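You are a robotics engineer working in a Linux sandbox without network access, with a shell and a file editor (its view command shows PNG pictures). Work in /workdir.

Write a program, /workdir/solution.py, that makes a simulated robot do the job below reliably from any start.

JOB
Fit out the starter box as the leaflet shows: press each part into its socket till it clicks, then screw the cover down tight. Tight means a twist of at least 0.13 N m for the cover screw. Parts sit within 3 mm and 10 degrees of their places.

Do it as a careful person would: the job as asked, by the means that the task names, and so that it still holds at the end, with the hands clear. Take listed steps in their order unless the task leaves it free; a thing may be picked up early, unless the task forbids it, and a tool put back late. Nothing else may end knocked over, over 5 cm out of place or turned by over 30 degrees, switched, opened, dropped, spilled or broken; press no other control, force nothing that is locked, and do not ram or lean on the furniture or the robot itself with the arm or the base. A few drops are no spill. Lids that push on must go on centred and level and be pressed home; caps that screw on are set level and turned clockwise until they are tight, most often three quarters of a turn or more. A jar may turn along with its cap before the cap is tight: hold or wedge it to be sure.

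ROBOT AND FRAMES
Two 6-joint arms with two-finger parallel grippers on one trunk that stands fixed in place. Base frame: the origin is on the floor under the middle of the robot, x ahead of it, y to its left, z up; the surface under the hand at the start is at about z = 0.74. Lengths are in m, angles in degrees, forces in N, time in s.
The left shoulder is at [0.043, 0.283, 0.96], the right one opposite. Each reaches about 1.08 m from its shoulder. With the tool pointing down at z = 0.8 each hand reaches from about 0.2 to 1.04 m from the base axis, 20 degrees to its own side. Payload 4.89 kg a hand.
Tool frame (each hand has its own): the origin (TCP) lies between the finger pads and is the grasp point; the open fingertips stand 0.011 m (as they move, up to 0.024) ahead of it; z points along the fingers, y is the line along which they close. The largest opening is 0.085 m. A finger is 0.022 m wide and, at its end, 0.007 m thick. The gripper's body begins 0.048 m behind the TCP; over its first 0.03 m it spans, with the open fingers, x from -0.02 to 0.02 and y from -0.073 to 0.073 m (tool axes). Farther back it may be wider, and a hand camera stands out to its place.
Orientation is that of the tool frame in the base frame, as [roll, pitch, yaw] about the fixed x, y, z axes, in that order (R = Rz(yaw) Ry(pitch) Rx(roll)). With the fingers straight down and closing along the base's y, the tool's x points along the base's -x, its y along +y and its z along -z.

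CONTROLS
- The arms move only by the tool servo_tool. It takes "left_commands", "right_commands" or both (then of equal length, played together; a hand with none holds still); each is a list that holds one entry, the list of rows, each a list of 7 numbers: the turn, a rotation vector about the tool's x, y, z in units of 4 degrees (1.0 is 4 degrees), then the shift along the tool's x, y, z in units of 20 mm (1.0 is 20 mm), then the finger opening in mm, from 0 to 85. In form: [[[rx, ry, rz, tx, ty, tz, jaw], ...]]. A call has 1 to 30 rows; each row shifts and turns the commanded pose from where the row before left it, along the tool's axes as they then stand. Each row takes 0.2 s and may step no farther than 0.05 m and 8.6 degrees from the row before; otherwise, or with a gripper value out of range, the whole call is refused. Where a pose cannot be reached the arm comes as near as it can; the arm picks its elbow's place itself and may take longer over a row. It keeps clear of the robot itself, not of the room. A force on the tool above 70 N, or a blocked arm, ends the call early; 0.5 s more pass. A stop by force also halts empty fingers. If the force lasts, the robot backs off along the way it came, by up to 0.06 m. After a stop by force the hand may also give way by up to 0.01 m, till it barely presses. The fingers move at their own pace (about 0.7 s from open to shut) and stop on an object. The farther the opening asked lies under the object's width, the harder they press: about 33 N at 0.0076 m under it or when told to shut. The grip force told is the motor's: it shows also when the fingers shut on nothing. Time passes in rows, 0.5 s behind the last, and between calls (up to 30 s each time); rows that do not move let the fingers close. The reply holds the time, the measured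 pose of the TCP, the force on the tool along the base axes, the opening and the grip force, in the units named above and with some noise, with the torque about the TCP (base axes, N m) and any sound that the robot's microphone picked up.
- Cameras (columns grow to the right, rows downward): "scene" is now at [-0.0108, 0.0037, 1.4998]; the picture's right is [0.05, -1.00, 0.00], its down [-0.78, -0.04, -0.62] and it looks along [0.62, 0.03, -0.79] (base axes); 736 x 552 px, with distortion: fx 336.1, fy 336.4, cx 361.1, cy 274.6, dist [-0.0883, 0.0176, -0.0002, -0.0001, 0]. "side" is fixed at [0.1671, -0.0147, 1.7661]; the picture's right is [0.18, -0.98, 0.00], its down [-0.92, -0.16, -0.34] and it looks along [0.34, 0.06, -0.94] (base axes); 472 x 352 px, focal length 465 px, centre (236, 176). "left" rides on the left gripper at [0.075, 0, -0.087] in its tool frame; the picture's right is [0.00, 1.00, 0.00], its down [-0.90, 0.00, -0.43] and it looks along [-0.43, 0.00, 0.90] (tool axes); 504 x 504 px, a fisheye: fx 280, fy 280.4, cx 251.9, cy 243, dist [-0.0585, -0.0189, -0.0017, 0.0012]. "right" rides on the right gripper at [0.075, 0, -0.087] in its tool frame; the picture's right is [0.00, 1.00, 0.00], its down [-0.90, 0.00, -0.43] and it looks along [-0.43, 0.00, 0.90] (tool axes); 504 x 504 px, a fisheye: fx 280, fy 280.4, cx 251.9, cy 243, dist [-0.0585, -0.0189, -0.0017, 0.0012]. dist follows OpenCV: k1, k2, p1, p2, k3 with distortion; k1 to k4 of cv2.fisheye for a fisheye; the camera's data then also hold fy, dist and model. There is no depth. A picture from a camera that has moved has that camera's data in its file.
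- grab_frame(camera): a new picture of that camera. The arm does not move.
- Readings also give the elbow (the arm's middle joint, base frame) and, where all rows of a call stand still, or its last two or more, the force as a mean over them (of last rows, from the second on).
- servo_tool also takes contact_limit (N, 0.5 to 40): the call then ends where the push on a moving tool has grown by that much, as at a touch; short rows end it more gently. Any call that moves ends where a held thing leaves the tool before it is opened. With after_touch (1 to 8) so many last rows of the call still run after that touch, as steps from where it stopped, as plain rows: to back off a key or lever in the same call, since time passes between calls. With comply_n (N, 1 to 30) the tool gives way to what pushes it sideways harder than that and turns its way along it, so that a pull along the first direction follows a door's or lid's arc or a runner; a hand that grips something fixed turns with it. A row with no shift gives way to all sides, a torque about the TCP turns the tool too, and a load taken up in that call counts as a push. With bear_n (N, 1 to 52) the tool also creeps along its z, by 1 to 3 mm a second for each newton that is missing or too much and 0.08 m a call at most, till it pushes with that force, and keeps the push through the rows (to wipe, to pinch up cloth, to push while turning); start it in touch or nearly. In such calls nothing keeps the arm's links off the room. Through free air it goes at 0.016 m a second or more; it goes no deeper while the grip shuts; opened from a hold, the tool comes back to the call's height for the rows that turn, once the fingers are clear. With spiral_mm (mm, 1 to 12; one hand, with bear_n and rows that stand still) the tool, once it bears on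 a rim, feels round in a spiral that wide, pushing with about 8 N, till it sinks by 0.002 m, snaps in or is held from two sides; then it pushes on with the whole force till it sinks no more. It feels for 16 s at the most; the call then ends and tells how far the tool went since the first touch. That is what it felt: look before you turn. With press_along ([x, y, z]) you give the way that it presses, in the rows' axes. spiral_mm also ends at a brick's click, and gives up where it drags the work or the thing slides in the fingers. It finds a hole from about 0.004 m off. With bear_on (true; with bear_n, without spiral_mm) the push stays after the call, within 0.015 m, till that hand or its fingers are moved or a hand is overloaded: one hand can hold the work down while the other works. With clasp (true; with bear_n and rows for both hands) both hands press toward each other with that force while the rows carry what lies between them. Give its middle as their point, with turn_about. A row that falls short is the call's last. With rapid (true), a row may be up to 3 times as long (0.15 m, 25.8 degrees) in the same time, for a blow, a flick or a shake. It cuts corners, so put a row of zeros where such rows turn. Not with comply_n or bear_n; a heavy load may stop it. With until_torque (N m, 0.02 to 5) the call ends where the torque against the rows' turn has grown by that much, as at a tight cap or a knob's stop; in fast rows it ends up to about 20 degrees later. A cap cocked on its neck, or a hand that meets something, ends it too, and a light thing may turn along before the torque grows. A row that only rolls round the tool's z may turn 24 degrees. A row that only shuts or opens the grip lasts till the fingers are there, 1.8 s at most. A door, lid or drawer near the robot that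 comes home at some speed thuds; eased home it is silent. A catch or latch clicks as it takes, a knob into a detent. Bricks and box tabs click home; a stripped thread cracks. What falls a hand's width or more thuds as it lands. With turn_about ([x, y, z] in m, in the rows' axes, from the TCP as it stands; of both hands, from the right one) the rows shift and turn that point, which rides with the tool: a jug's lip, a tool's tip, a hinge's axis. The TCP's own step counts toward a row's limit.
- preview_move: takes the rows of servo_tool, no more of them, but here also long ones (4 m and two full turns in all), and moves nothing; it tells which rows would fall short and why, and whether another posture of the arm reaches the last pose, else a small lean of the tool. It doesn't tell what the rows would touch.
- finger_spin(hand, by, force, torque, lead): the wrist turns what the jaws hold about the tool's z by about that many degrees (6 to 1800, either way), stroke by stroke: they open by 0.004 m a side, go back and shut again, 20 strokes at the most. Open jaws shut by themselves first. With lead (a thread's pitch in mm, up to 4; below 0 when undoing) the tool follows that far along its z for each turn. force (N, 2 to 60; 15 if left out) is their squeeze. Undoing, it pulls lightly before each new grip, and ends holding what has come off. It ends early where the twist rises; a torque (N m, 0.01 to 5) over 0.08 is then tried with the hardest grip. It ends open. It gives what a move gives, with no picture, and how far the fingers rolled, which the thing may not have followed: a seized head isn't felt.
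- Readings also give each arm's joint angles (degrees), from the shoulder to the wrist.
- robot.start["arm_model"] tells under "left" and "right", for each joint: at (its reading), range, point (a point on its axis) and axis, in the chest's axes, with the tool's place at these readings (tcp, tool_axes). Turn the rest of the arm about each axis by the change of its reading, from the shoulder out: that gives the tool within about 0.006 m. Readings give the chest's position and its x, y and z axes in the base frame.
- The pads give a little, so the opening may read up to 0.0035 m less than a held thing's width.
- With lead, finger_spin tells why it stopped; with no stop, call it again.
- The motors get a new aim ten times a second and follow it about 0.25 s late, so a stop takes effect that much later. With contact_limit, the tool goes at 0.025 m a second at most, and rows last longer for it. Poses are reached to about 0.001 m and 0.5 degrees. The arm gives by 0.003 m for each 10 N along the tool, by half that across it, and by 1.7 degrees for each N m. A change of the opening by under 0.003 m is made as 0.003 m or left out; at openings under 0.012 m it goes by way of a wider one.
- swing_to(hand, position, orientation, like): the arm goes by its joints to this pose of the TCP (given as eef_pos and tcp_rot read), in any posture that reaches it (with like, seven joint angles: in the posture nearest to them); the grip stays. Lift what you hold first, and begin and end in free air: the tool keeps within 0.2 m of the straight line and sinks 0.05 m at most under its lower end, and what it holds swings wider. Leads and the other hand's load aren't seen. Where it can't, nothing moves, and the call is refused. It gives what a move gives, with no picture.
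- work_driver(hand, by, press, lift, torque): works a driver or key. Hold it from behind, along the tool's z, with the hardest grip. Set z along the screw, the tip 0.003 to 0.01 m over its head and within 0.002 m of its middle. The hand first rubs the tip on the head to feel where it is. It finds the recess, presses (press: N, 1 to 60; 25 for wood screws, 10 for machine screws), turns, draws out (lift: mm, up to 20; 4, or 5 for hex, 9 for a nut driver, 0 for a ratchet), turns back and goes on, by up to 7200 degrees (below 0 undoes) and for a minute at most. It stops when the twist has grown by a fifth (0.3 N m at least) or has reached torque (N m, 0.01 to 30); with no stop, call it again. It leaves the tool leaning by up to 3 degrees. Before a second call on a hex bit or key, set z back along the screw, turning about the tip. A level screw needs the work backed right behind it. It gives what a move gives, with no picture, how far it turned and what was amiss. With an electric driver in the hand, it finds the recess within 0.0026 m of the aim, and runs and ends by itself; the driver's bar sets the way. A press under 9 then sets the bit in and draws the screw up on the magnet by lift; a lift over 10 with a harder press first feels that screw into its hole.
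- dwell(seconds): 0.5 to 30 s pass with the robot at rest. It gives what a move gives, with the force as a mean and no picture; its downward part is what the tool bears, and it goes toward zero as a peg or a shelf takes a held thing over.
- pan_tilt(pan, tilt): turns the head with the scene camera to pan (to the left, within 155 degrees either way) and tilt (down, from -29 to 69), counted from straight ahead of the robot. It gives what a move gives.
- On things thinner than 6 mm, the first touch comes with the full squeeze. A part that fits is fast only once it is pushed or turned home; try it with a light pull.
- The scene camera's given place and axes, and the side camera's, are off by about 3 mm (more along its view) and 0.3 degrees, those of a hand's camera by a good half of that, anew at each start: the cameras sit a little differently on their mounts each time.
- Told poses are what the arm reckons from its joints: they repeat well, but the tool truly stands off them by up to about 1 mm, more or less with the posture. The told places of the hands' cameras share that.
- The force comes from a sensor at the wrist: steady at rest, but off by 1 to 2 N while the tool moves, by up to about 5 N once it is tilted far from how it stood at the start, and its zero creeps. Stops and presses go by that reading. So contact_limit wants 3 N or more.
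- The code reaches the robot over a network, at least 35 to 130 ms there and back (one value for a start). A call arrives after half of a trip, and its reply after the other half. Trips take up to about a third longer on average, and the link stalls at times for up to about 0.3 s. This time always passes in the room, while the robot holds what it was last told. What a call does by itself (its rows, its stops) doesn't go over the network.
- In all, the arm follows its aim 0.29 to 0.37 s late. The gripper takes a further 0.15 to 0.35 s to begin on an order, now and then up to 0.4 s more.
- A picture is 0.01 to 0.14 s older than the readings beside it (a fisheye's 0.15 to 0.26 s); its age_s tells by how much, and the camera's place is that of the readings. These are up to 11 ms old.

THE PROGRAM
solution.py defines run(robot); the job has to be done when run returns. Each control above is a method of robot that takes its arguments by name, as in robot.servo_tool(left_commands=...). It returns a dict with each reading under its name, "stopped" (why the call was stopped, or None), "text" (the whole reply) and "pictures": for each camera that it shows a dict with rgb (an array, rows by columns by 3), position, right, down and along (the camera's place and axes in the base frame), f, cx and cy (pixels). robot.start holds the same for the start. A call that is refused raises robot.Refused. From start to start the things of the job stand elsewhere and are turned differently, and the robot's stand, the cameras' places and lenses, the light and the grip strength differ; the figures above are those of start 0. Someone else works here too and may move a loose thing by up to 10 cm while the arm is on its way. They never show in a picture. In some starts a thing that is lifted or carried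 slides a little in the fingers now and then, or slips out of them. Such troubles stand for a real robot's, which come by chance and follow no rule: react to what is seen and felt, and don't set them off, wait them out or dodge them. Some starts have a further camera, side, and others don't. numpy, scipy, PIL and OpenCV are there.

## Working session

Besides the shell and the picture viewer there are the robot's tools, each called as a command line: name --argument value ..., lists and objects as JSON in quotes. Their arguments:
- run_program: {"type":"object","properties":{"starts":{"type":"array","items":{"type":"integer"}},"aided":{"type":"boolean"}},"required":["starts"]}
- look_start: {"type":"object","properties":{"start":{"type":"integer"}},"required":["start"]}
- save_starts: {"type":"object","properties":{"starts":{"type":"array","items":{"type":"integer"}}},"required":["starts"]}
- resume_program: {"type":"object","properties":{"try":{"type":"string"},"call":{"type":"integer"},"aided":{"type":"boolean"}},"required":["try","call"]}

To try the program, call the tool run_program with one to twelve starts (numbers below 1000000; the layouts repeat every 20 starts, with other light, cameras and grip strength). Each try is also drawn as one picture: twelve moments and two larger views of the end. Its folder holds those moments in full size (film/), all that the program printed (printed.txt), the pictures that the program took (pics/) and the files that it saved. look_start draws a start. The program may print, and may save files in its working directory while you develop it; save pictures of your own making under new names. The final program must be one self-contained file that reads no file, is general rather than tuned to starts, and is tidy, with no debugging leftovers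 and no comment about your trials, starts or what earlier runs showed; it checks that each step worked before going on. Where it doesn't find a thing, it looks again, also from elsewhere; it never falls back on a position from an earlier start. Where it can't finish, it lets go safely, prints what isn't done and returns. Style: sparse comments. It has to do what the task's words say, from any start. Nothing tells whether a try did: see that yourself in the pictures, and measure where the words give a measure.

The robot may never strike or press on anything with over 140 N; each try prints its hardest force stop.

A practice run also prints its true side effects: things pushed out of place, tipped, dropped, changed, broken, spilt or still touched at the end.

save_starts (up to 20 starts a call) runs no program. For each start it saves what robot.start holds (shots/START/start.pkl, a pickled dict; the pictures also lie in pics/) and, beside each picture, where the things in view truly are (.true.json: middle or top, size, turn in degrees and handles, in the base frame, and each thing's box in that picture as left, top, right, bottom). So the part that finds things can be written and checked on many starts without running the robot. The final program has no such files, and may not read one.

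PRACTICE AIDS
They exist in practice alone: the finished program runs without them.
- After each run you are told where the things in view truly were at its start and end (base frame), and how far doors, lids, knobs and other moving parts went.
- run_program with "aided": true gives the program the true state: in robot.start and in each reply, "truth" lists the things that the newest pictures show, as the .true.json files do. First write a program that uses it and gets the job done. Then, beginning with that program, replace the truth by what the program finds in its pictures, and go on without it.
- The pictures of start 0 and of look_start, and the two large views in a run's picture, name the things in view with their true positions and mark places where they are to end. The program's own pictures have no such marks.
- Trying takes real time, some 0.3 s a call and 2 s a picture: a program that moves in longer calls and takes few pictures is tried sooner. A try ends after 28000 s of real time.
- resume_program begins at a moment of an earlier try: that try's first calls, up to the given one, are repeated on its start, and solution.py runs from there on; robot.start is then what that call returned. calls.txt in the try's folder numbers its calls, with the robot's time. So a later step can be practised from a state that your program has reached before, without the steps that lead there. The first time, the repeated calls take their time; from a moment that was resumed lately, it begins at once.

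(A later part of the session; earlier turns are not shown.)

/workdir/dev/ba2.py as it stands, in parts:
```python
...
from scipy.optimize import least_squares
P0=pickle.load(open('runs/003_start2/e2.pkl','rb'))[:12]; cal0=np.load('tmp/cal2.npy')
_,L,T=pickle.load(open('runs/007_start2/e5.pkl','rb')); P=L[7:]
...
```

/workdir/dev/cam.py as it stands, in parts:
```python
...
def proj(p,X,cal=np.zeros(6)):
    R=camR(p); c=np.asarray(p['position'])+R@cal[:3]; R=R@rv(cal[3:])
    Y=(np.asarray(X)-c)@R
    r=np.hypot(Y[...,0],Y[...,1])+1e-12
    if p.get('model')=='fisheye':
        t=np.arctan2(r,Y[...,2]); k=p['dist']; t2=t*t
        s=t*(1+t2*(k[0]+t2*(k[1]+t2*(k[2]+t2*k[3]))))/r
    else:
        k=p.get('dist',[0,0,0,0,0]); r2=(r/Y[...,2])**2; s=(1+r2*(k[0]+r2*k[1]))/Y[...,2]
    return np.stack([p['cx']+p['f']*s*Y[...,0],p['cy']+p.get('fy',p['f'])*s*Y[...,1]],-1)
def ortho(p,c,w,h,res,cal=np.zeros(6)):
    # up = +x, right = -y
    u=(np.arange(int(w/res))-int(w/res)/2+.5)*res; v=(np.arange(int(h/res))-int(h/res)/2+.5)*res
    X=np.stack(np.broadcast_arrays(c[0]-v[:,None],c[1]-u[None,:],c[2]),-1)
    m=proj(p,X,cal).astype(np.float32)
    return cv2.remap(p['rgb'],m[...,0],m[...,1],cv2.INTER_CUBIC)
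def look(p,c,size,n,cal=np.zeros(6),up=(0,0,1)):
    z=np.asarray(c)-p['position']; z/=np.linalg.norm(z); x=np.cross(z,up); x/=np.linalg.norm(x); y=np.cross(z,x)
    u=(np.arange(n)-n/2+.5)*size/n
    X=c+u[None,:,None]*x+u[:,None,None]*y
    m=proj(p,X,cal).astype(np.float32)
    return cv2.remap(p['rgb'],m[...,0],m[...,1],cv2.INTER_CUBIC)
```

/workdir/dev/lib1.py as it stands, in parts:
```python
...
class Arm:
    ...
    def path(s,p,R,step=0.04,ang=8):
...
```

View /workdir/tmp/a.png

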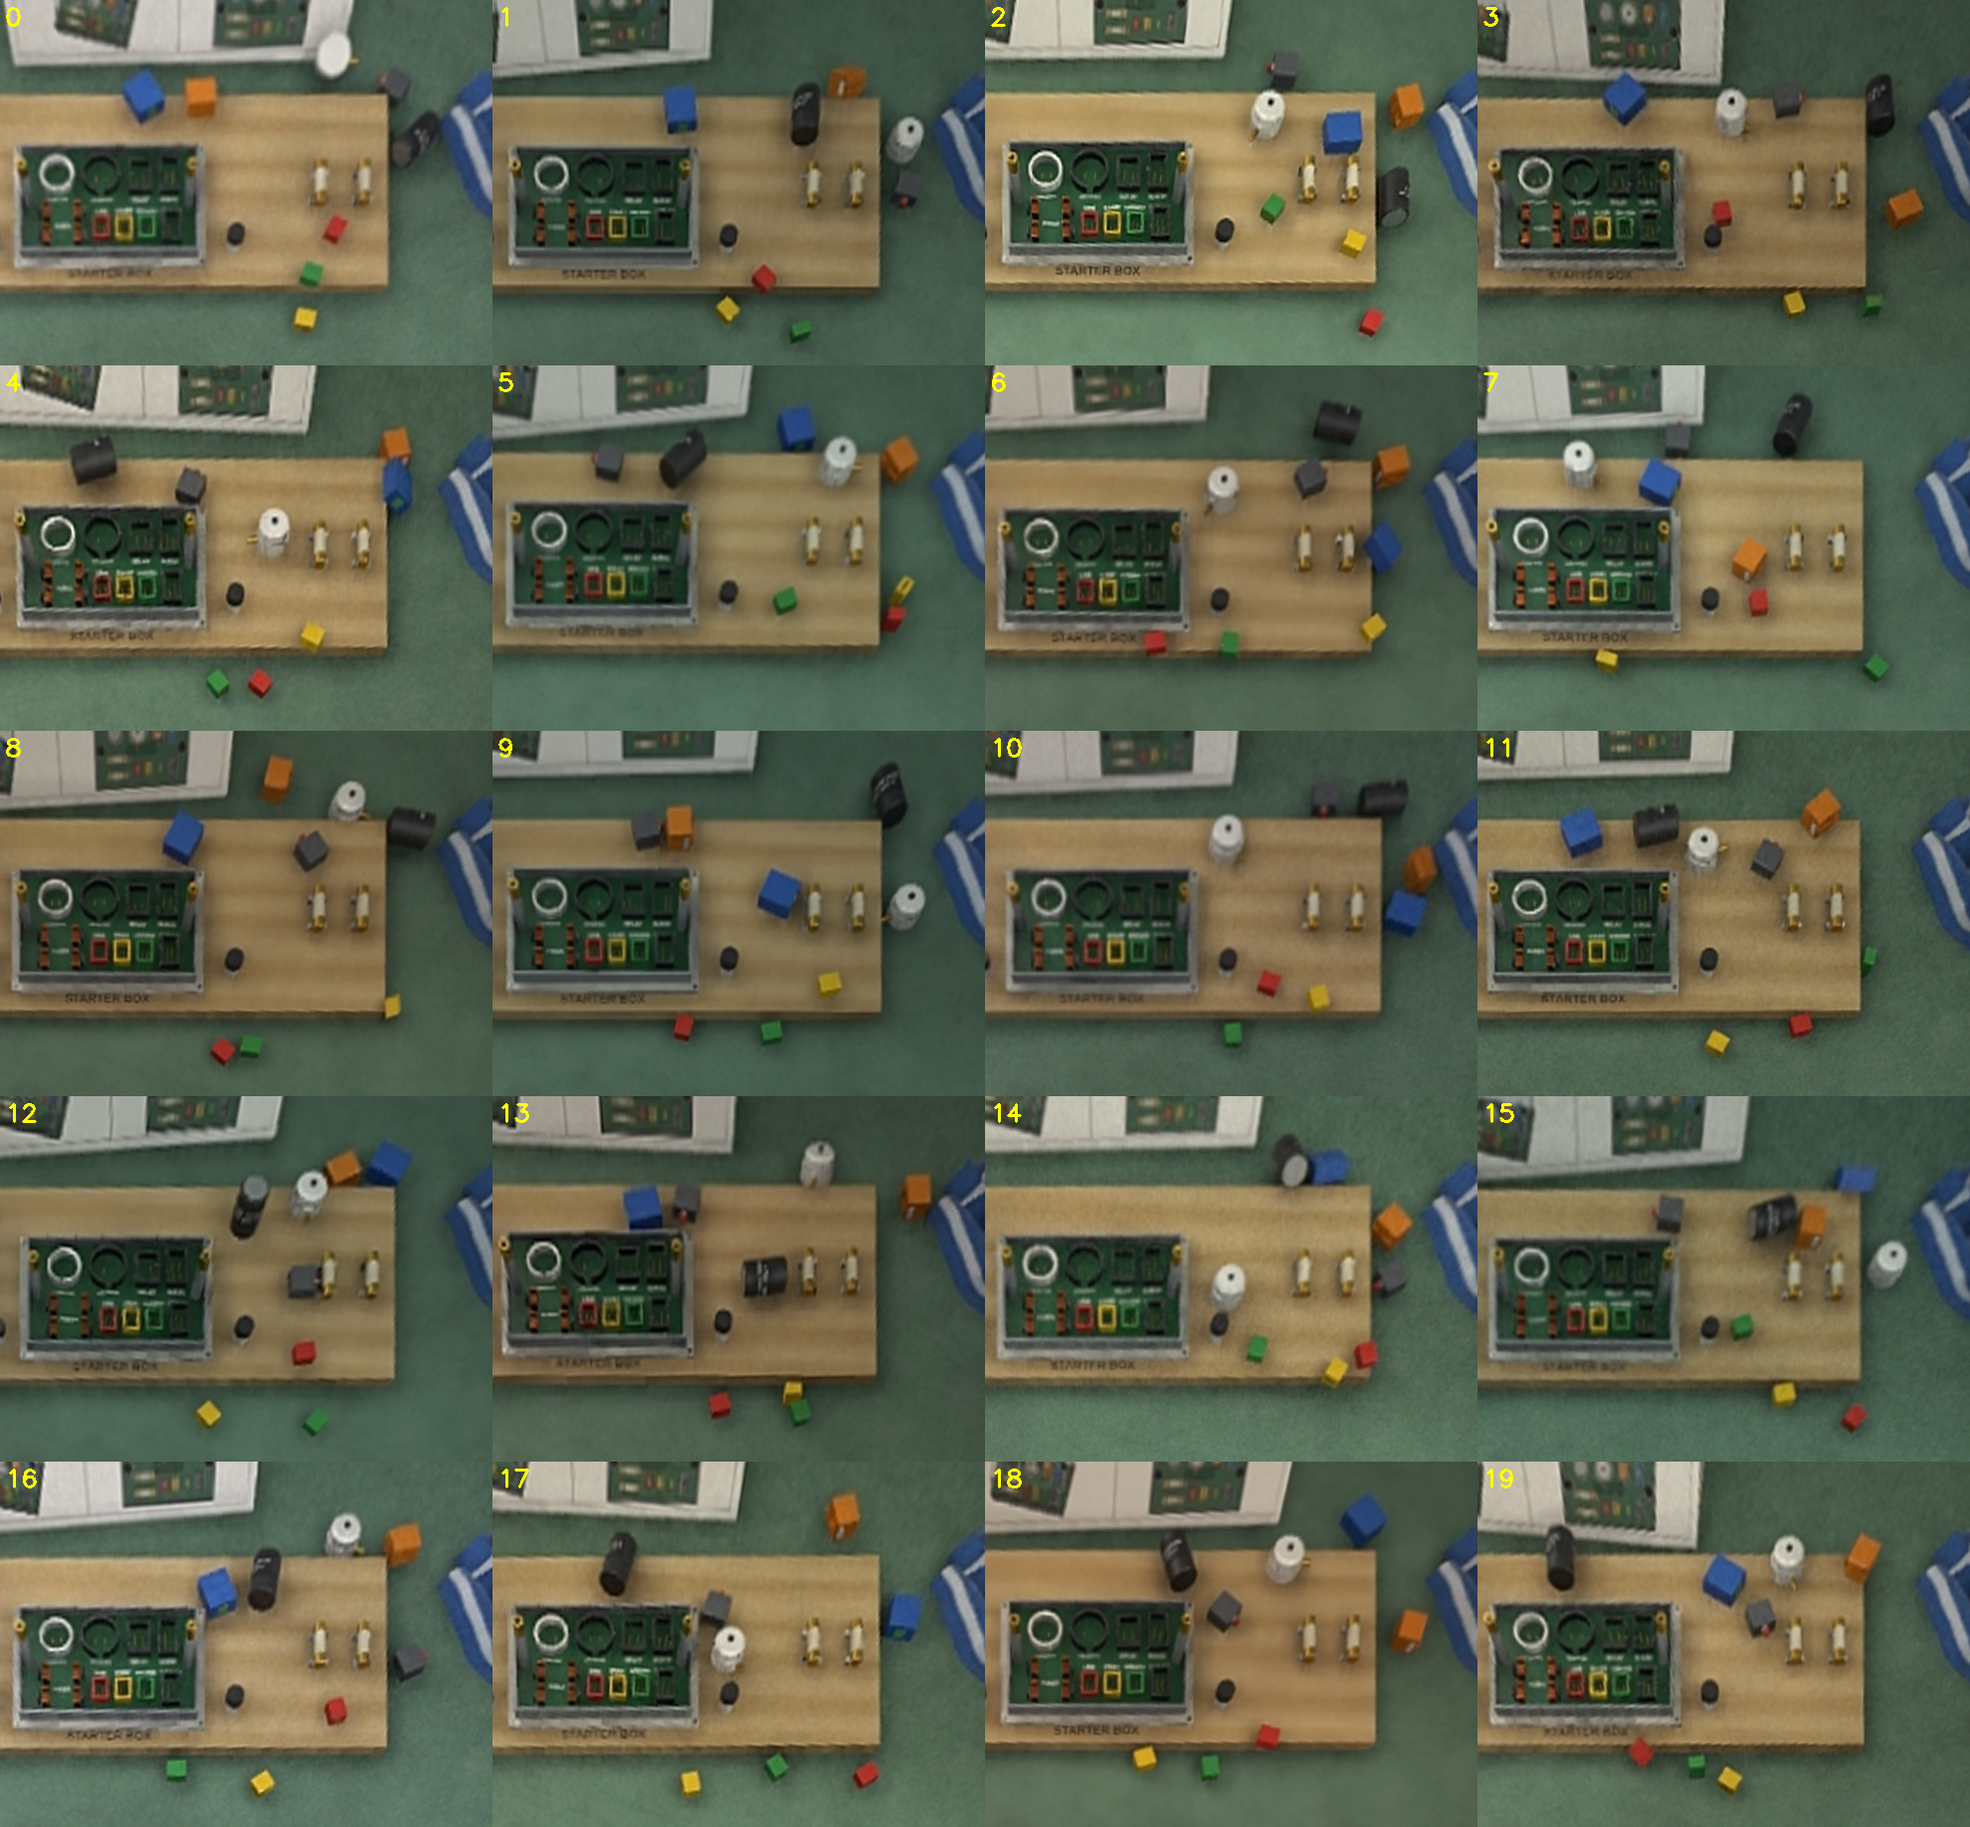

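```bash
cd /workdir && cat > tmp/col.py <<'E'
import pickle,numpy as np,cv2,sys
sys.path.insert(0,'dev')
from cam import *
np.set_printoptions(linewidth=200,suppress=True,precision=2)
def samp(p,X):
    m=proj(p,X); ok=(np.hypot(m[:,0]-252,m[:,1]-243)<235)&(m[:,1]<285)&(m[:,1]>3)
    m=np.round(m[ok]).astype(int); return p['rgb'][m[:,1],m[:,0]].astype(float)
rng=np.random.default_rng(0)
for k in range(20):
    A,L,S=pickle.load(open('data/s%d.pkl'%k,'rb'))
    T={t['name']:t for p in A for t in p['truth']}
    O=np.array(T['starter base']['centre']);O[2]=.757
    wood=O+np.c_[rng.uniform(-.09,.14,500),rng.uniform(-.34,-.13,500),np.zeros(500)]
    tab=O+np.c_[rng.uniform(-.25,-.12,500),rng.uniform(-.4,.1,500),np.zeros(500)-.017]
    ws=[np.median(samp(p,wood),0) for p in A[5:11] if len(samp(p,wood))>50]
    ts=[np.median(samp(p,tab),0) for p in A[5:11] if len(samp(p,tab))>50]
    w=np.median(ws,0)
    s='%2d wood %s G per view %s table %s'%(k,w.astype(int),np.array(ws)[:,1].astype(int),np.median(ts,0).astype(int))
    for n in ('red jumper','yellow jumper','green jumper','start relay','surge module','overload breaker','start capacitor'):
        X=np.array(T[n]['centre'])+rng.uniform(-.003,.003,(20,3))
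        c=np.median(np.vstack([samp(p,X) for p in A[5:11]]),0); s+=' '+n[:3]+str((c/w*[200,165,110]).astype(int))
    print(s)
E
python tmp/col.py
```

```text
 0 wood [189 160 114] G per view [183 166 139 147 155 166] table [100 127 108] red[211  68  61] yel[245 207  73] gre[ 94 167  94] sta[244 141  55] sur[ 81 114 186] ove[93 92 89] sta[52 55 51]
 1 wood [147 124  81] G per view [123 131 126 111 114 129] table [ 84 106  83] red[238  80  70] yel[276 223  67] gre[ 96 174  97] sta[176  95  28] sur[ 84 118 184] ove[92 91 89] sta[52 51 48]
 2 wood [204 176 118] G per view [168 173 179 190 152 196] table [131 164 133] red[225  79  69] yel[241 198  50] gre[ 91 165  90] sta[215 122  38] sur[ 68 110 182] ove[97 96 92] sta[73 71 65]
 3 wood [197 145  89] G per view [146 144 146 142 131 151] table [117 127  93] red[227  70  60] yel[258 212  65] gre[ 95 151  79] sta[227 129  40] sur[111 139 200] ove[102 100  98] sta[49 47 44]
 4 wood [162 143 102] G per view [144 147 138 138 143 145] table [ 94 124 102] red[229  82  71] yel[259 218  73] gre[ 91 170  90] sta[206 114  35] sur[ 42  78 134] ove[108 105  99] sta[66 66 61]
 5 wood [170 149 103] G per view [147 163 151 154 141 137] table [103 133 110] red[202  63  52] yel[195 151  44] gre[ 80 161  81] sta[215 120  39] sur[ 59  95 159] ove[103 101  97] sta[66 65 60]
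 6 wood [184 161 114] G per view [162 161 173 154 154 165] table [110 143 120] red[237  84  73] yel[257 208  52] gre[ 93 175  93] sta[205 115  36] sur[ 53  88 146] ove[97 97 94] sta[82 80 79]
 7 wood [165 142  99] G per view [148 137 152 135 148 135] table [ 95 123 101] red[214  68  59] yel[236 193  44] gre[ 89 170  90] sta[239 140  42] sur[ 80 115 176] ove[95 96 93] sta[49 49 46]
 8 wood [161 136  92] G per view [140 126 134 135 138 146] table [ 99 124 100] red[230  80  71] yel[226 182  31] gre[ 97 168  95] sta[220 125  40] sur[ 85 119 188] ove[102 101  99] sta[58 58 55]
 9 wood [167 140  97] G per view [141 131 148 141 140 125] table [ 95 119  96] red[214  77  64] yel[247 199  60] gre[ 89 162  87] sta[229 127  55] sur[ 77 113 181] ove[101 100  94] sta[54 52 49]
10 wood [168 140 100] G per view [144 137 142 138 132 142] table [ 95 117 100] red[229  75  66] yel[263 213  65] gre[ 87 169  88] sta[177  96  29] sur[ 56  93 157] ove[90 89 87] sta[56 57 54]
11 wood [198 150  96] G per view [134 152 157 136 148 161] table [122 135 104] red[231  91  83] yel[256 220  71] gre[ 71 146  70] sta[214 118  36] sur[ 69 103 169] ove[104 101  99] sta[88 86 83]
12 wood [140 121  83] G per view [121 135 121 105 114 125] table [ 89 117  96] red[244  80  68] yel[308 251  76] gre[107 188 111] sta[225 126  39] sur[ 54  92 162] ove[107 108 105] sta[187 186 173]
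13 wood [167 140  93] G per view [138 142 137 137 156 147] table [106 132 103] red[241  84  73] yel[271 222  65] gre[103 173  98] sta[219 122  37] sur[ 87 123 188] ove[118 116 111] sta[71 70 67]
14 wood [180 160 112] G per view [167 159 145 162 155 162] table [113 147 124] red[210  63  52] yel[248 201  64] gre[ 83 161  84] sta[224 127  40] sur[ 47  79 134] ove[98 96 95] sta[49 49 45]
15 wood [177 161 120] G per view [164 152 163 160 151 169] table [115 154 137] red[232  79  70] yel[259 213  72] gre[ 88 166  90] sta[234 135  49] sur[ 48  81 129] ove[121 120 115] sta[66 67 63]
16 wood [186 161 120] G per view [164 177 155 146 158 167] table [115 146 128] red[227  77  66] yel[269 228  82] gre[ 87 173  85] sta[215 122  41] sur[ 77 116 182] ove[103  99  95] sta[63 62 57]
17 wood [213 179 123] G per view [171 193 172 191 168 187] table [138 169 136] red[215  75  64] yel[238 233  89] gre[ 98 177  96] sta[199 115  39] sur[ 62 104 171] ove[111 110 104] sta[59 57 53]
18 wood [159 132  88] G per view [128 139 127 133 131 134] table [ 98 121  96] red[236  82  72] yel[286 236  58] gre[101 184 100] sta[214 120  36] sur[ 56  92 158] ove[110 107 104] sta[55 53 50]
19 wood [188 146  96] G per view [146 166 146 139 164 146] table [114 130  97] red[164  48  35] yel[245 197  48] gre[ 77 150  72] sta[227 127  33] sur[ 68 109 174] ove[115 113 105] sta[62 61 53]
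```

```bash
cd /workdir && cat > tmp/v.py <<'E'
import pickle,numpy as np,cv2,sys
sys.path.insert(0,'dev')
from cam import *
A,L,T=pickle.load(open('runs/007_start2/e5.pkl','rb'))
cal=np.load('tmp/cal2.npy')
ims=[]
for p in A:
    tr={t['name']:t for t in p['truth']}
    t=tr.get(p['tag']) or T.get(p['tag'])
    ims.append(look(p,np.array(t['centre']),0.075,250,cal))
print([p['tag'] for p in A][::4],len(A))
while len(ims)%8: ims.append(ims[0]*0)
m=np.vstack([np.hstack(ims[i:i+8]) for i in range(0,len(ims),8)])
cv2.imwrite('tmp/a.png',m[...,::-1])
E
python tmp/v.py; cat dev/e5.py
```

```text
['overload breaker', 'start capacitor', 'start relay', 'green jumper', 'yellow jumper', 'red jumper', 'surge module', 'air switch'] 32
def run(robot):
    A=Arm(robot,'right'); L=Arm(robot,'left')
    T={t['name']:t for t in robot.start['truth']}
    O=np.array(T['starter base']['centre']); O[2]=0.757
    c=np.array(T['starter cover']['centre'])
    for yaw,tilt in ((0,0),(0,-30),(0,25),(90,0),(90,-30),(-90,0),(-90,-30)):
        R=Rz(yaw)@DOWN@Ry(tilt); p=c+[0,0,0.02]-R@CAM_R[:,2]*0.2-R@CAM_P; p[2]=max(p[2],0.885)
        L.go(p,R,still=3); L.pic('cover')
    for yaw in (0,90,-90):
        L.go(O+[0,0.03,0.12],Rz(yaw)@DOWN,still=3); L.pic('base')
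    L.go([0.45,0.5,1.05],DOWN)
    for n in ('overload breaker','start capacitor','start relay','green jumper','yellow jumper','red jumper','surge module','air switch'):
        c=np.array(T[n]['centre'])
        for yaw in (-135,-45,45,135):
            R=Rz(yaw)@DOWN@Ry(-15); p=c-R@CAM_R[:,2]*0.17-R@CAM_P; p[2]=max(p[2],0.83)
            A.go(p,R,still=3); A.pic(n)
    pickle.dump((A.pics,L.pics,T),open('e5.pkl','wb'))
```

View /workdir/tmp/a.png

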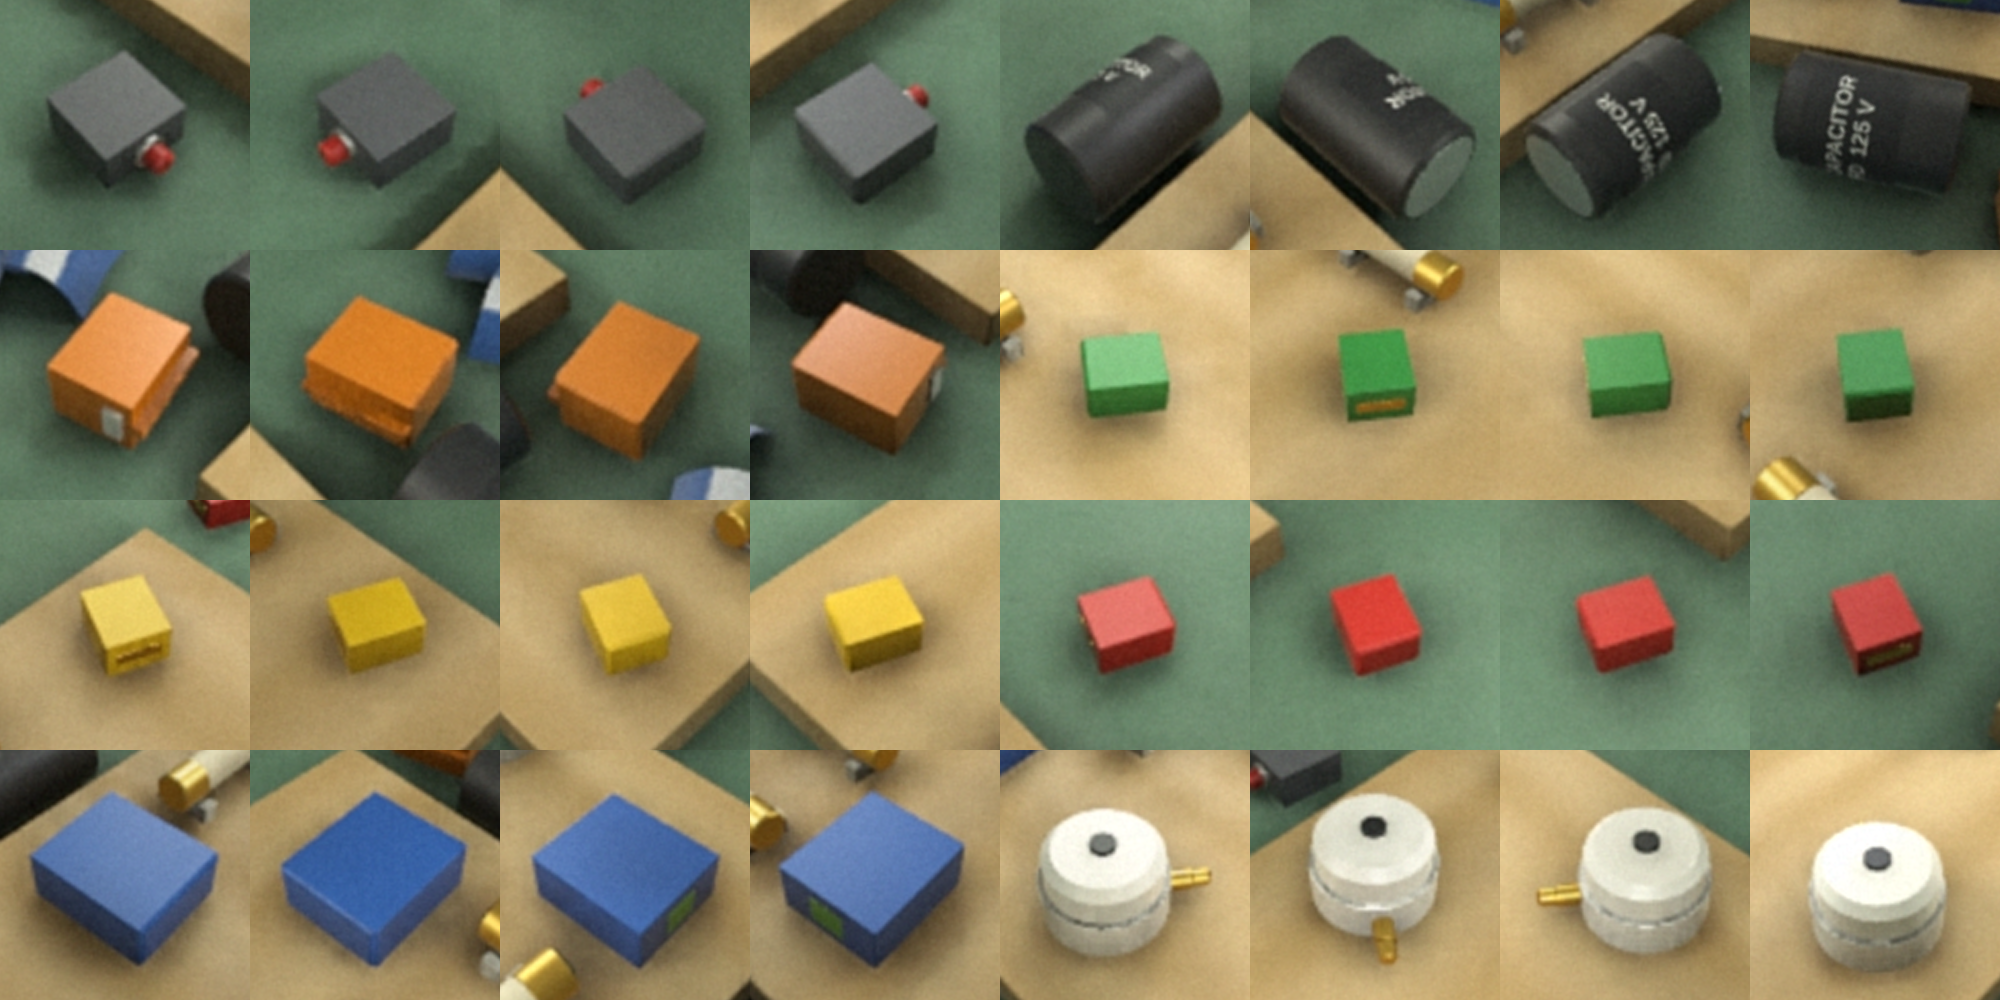

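```bash
mkdir -p /workdir/src && cd /workdir && cat > src/a_geom.py <<'E'
"""Fit out the starter box: press the parts into their sockets, put the cover on, screw it down.

Lengths are in mm and poses are 4 x 4 matrices in the robot's base frame.
"""
import cv2
import numpy as np
from scipy.ndimage import gaussian_filter, maximum_filter
from scipy.spatial.transform import Rotation

X, Y, Z = np.eye(3)
RNG = np.random.default_rng(1)


# ---------------------------------------------------------------- geometry

def unit(v):
    return v / (np.linalg.norm(v, axis=-1, keepdims=True) + 1e-12)


def turn(vector):
    """Rotation matrices for rotation vectors in degrees."""
    vector = np.asarray(vector, float)
    return Rotation.from_rotvec(vector.reshape(-1, 3), degrees=True).as_matrix().reshape(vector.shape + (3,))


def angle(a, b):
    return np.degrees(np.arccos(np.clip(((a[..., :3, :3] * b[..., :3, :3]).sum((-1, -2)) - 1) / 2, -1, 1)))


def pose(p=(0, 0, 0), R=np.eye(3)):
    p, R = np.asarray(p, float), np.asarray(R, float)
    T = np.zeros(np.broadcast_shapes(p.shape[:-1], R.shape[:-2]) + (4, 4))
    T[..., :3, :3], T[..., :3, 3], T[..., 3, 3] = R, p, 1
    return T


def spin(vector):
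    return pose(R=turn(vector))


def raised(T, height):
    return pose(height * Z) @ T


def nudged(T, step):
    """Shift by step[:3] and turn about the pose's own origin by step[3:], both in base axes."""
    return pose(T[..., :3, 3] + step[..., :3], turn(step[..., 3:]) @ T[..., :3, :3])


def place(T, points):
    return np.asarray(points, float) @ np.swapaxes(T[..., :3, :3], -1, -2) + T[..., None, :3, 3]


def grid(*axes):
    return np.stack(np.meshgrid(*axes, indexing='ij'), -1).reshape(-1, len(axes)).astype(float)


def mids(length, step):
    n = max(1, int(round(length / step)))
    return (np.arange(n) + 0.5) / n


class Solid:
    """A convex body spanned by stacked rings of corners."""

    def __init__(self, rings, colour):
        self.rings, self.colour = np.array(rings, float), colour
        self.corners = self.rings.reshape(-1, 3)
        r, after = self.rings, np.roll(self.rings, -1, 1)
        side = unit(np.cross(after[1:] - r[:-1], r[1:] - after[:-1]))
        cap = unit(np.cross(r[0, 1] - r[0, 0], r[0, 2] - r[0, 1]))
        self.normals = np.vstack([side.reshape(-1, 3), -cap, cap])
        self.offsets = (self.corners @ self.normals.T).max(0)
        self.low, self.high = self.corners.min(0), self.corners.max(0)
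        bands = np.concatenate([[side[0] * 0 - cap], side, [side[0] * 0 + cap]])
        self.edges = np.concatenate([np.stack(e, -2).reshape(-1, 4, 3) for e in (
            (r, after, bands[:-1], bands[1:]), (r[:-1], r[1:], side, np.roll(side, 1, 1)))])
        self.quads = list(np.stack([r[:-1], after[:-1], after[1:], r[1:]], -2).reshape(-1, 4, 3))
        for ring in (r[0, ::-1], r[-1]):
            fan = [np.array([ring.mean(0), a, b, ring.mean(0)]) for a, b in zip(ring, np.roll(ring, -1, 0))]
            self.quads += [ring] if len(ring) == 4 else fan

    def at(self, T):
        return Solid(place(T, self.rings), self.colour)

    def gap(self, points):
        return (points @ self.normals.T - self.offsets).max(-1)

    def hides(self, points, eye, grow):
        a, b = points @ self.normals.T - self.offsets - grow, self.normals @ eye - self.offsets - grow
        t = a / (a - b + 1e-12)
        return ~((a > 0) & (b > 0)).any(1) & (np.where(a > 0, t, 0).max(1) < np.where(b > 0, t, 1).min(1))

    def skin(self, step):
        """Points all over the surface, and their outward normals scaled by area."""
        points, normals = [], []
        for a, b, c, d in self.quads:
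            u, v = grid(mids(np.linalg.norm(b - a), step), mids(np.linalg.norm(c - b), step)).T[..., None]
            points.append(a + u * (b - a) + v * (d - a) + u * v * (a - b + c - d))
            normals.append(np.cross(b - a + v * (a - b + c - d), d - a + u * (a - b + c - d)) / len(u))
        return np.vstack(points), np.vstack(normals)

    def wire(self, step):
        """Points along the edges, each with the edge's direction and the normals of its two faces."""
        rows = []
        for a, b, n, m in self.edges:
            rows += [(a + u * (b - a), unit(b - a), n, m) for u in mids(np.linalg.norm(b - a), step)]
        return np.array(rows)


def slab(levels, colour=None, at=(0, 0)):
    """Rectangular solid from (z, length along x, length along y) levels."""
    signs = np.array([[1, -1], [1, 1], [-1, 1], [-1, -1]]) / 2
    return Solid([np.c_[signs * (sx, sy) + at, [z] * 4] for z, sx, sy in levels], colour)


def box(sx, sy, z0, z1, colour=None, at=(0, 0)):
    return slab([(z0, sx, sy), (z1, sx, sy)], colour, at)


def lathe(levels, colour=None, at=(0, 0), n=24):
    """Round solid from (z, radius) levels."""
    a = np.arange(n) * 2 * np.pi / n
    return Solid([np.c_[r * np.cos(a) + at[0], r * np.sin(a) + at[1], [z] * n] for z, r in levels], colour)


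def rod(r, z0, z1, colour=None, at=(0, 0), n=24):
    return lathe([(z0, r), (z1, r)], colour, at, n)


class Thing:
    """Solids that move together. Those with a colour are the ones looked for in pictures."""

    def __init__(self, name, solids, T=None):
        self.name, self.solids, self.T = name, solids, T
        self.marks = [s for s in solids if s.colour]
        self.size = max(np.linalg.norm(s.corners, axis=1).max() for s in solids)
        self.cache = {}

    def skin(self, step):
        if ('skin', step) not in self.cache:
            self.cache['skin', step] = [s.skin(step) for s in self.solids]
        return self.cache['skin', step]

    def shell(self, step=3):
        return np.vstack([p for p, _ in self.skin(step)] + [s.corners for s in self.solids])

    def wire(self):
        if 'wire' not in self.cache:
            self.cache['wire'] = np.concatenate([s.wire(max(2, self.size / 40)) for s in self.marks])
        return self.cache['wire']


def gap(things, points, most=10):
    """How far each point is from the nearest thing (negative inside), up to most."""
    flat = points.reshape(-1, 3)
    out = np.full(len(flat), float(most))
    if len(flat):
        low, high = flat.min(0), flat.max(0)
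        for thing in things:
            if np.linalg.norm(thing.T[:3, 3] - np.clip(thing.T[:3, 3], low, high)) > thing.size + most:
                continue
            local = (flat - thing.T[:3, 3]) @ thing.T[:3, :3]
            first, last = local.min(0) - most, local.max(0) + most
            for s in thing.solids:
                if (s.low < last).all() and (s.high > first).all():
                    near = np.flatnonzero(local[:, 2] < s.high[2] + most)
                    near = near[((local[near] > s.low - most) & (local[near] < s.high + most)).all(1)]
                    out[near] = np.minimum(out[near], s.gap(local[near]))
    return out.reshape(points.shape[:-1])


def hidden(things, points, eye, grow=0.0):
    out = np.zeros(len(points), bool)
    for thing in things if len(points) else ():
        R, p = thing.T[:3, :3], thing.T[:3, 3]
        local, e = (points - p) @ R, (eye - p) @ R
        ray = e - local
        length = (ray * ray).sum(1)
        for s in thing.solids:
            to = (s.low + s.high) / 2 - local
            miss = to - ray * np.clip((to * ray).sum(1) / length, 0, 1)[:, None]
            near = np.flatnonzero(~out & ((miss * miss).sum(1) < (np.linalg.norm(s.high - s.low) / 2 + 2) ** 2))
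            if len(near):
                out[near] = s.hides(local[near], e, grow)
    return out

E
cat > tmp/v.py <<'E'
import pickle,numpy as np,cv2,sys
sys.path.insert(0,'dev')
from cam import *
P=pickle.load(open('runs/003_start2/e2.pkl','rb'))
P=P[0] if isinstance(P,tuple) else P
cal=np.load('tmp/cal2.npy')
print([(p['tag'],np.round(p['position']-np.array([.595,-.005,.757]),2).tolist()) for p in P[:12]])
O=np.array([.595,-.005,.757])
def sharp(z,c,w,h,res):
    acc=0;wt=0
    for p in P[:12]:
        im=ortho(p,O+[c[0],c[1],z],w,h,res,cal).astype(float)
        q=dict(p);m=np.zeros((504,504,3),np.uint8);m[:280]=255;m[:390,170:335]=255;m[np.hypot(*np.mgrid[-243:261,-252:252])>245]=0;q['rgb']=m
        k=(ortho(q,O+[c[0],c[1],z],w,h,res,cal)>250)*1.
        acc=acc+im*k;wt=wt+k
    return np.clip(acc/np.maximum(wt,1)*1.4,0,255).astype(np.uint8)
res=.000125
im=sharp(.0215,(0,0),.24,.15,res)
for v in range(-120,121,10):
    u=int(960-v/1000/res); cv2.line(im,(u,0),(u,12),(255,255,0),1); cv2.putText(im,str(v),(u-12,28),0,.45,(255,255,0),1)
for v in range(-70,71,10):
    u=int(600-v/1000/res); cv2.line(im,(0,u),(12,u),(255,255,0),1); cv2.putText(im,str(v),(14,u+4),0,.45,(255,255,0),1)
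cv2.imwrite('tmp/a.png',im[...,::-1])
E
python tmp/v.py
```

```text
[('base', [-0.07, -0.0, 0.18]), ('base', [-0.13, 0.05, 0.14]), ('base', [-0.13, -0.05, 0.14]), ('base', [-0.02, 0.0, 0.2]), ('base', [0.0, 0.07, 0.18]), ('base', [0.0, 0.18, 0.14]), ('base', [0.0, 0.08, 0.14]), ('base', [-0.0, 0.02, 0.2]), ('base', [-0.0, -0.07, 0.18]), ('base', [0.0, -0.08, 0.14]), ('base', [0.0, -0.18, 0.14]), ('base', [0.0, -0.02, 0.2])]
```

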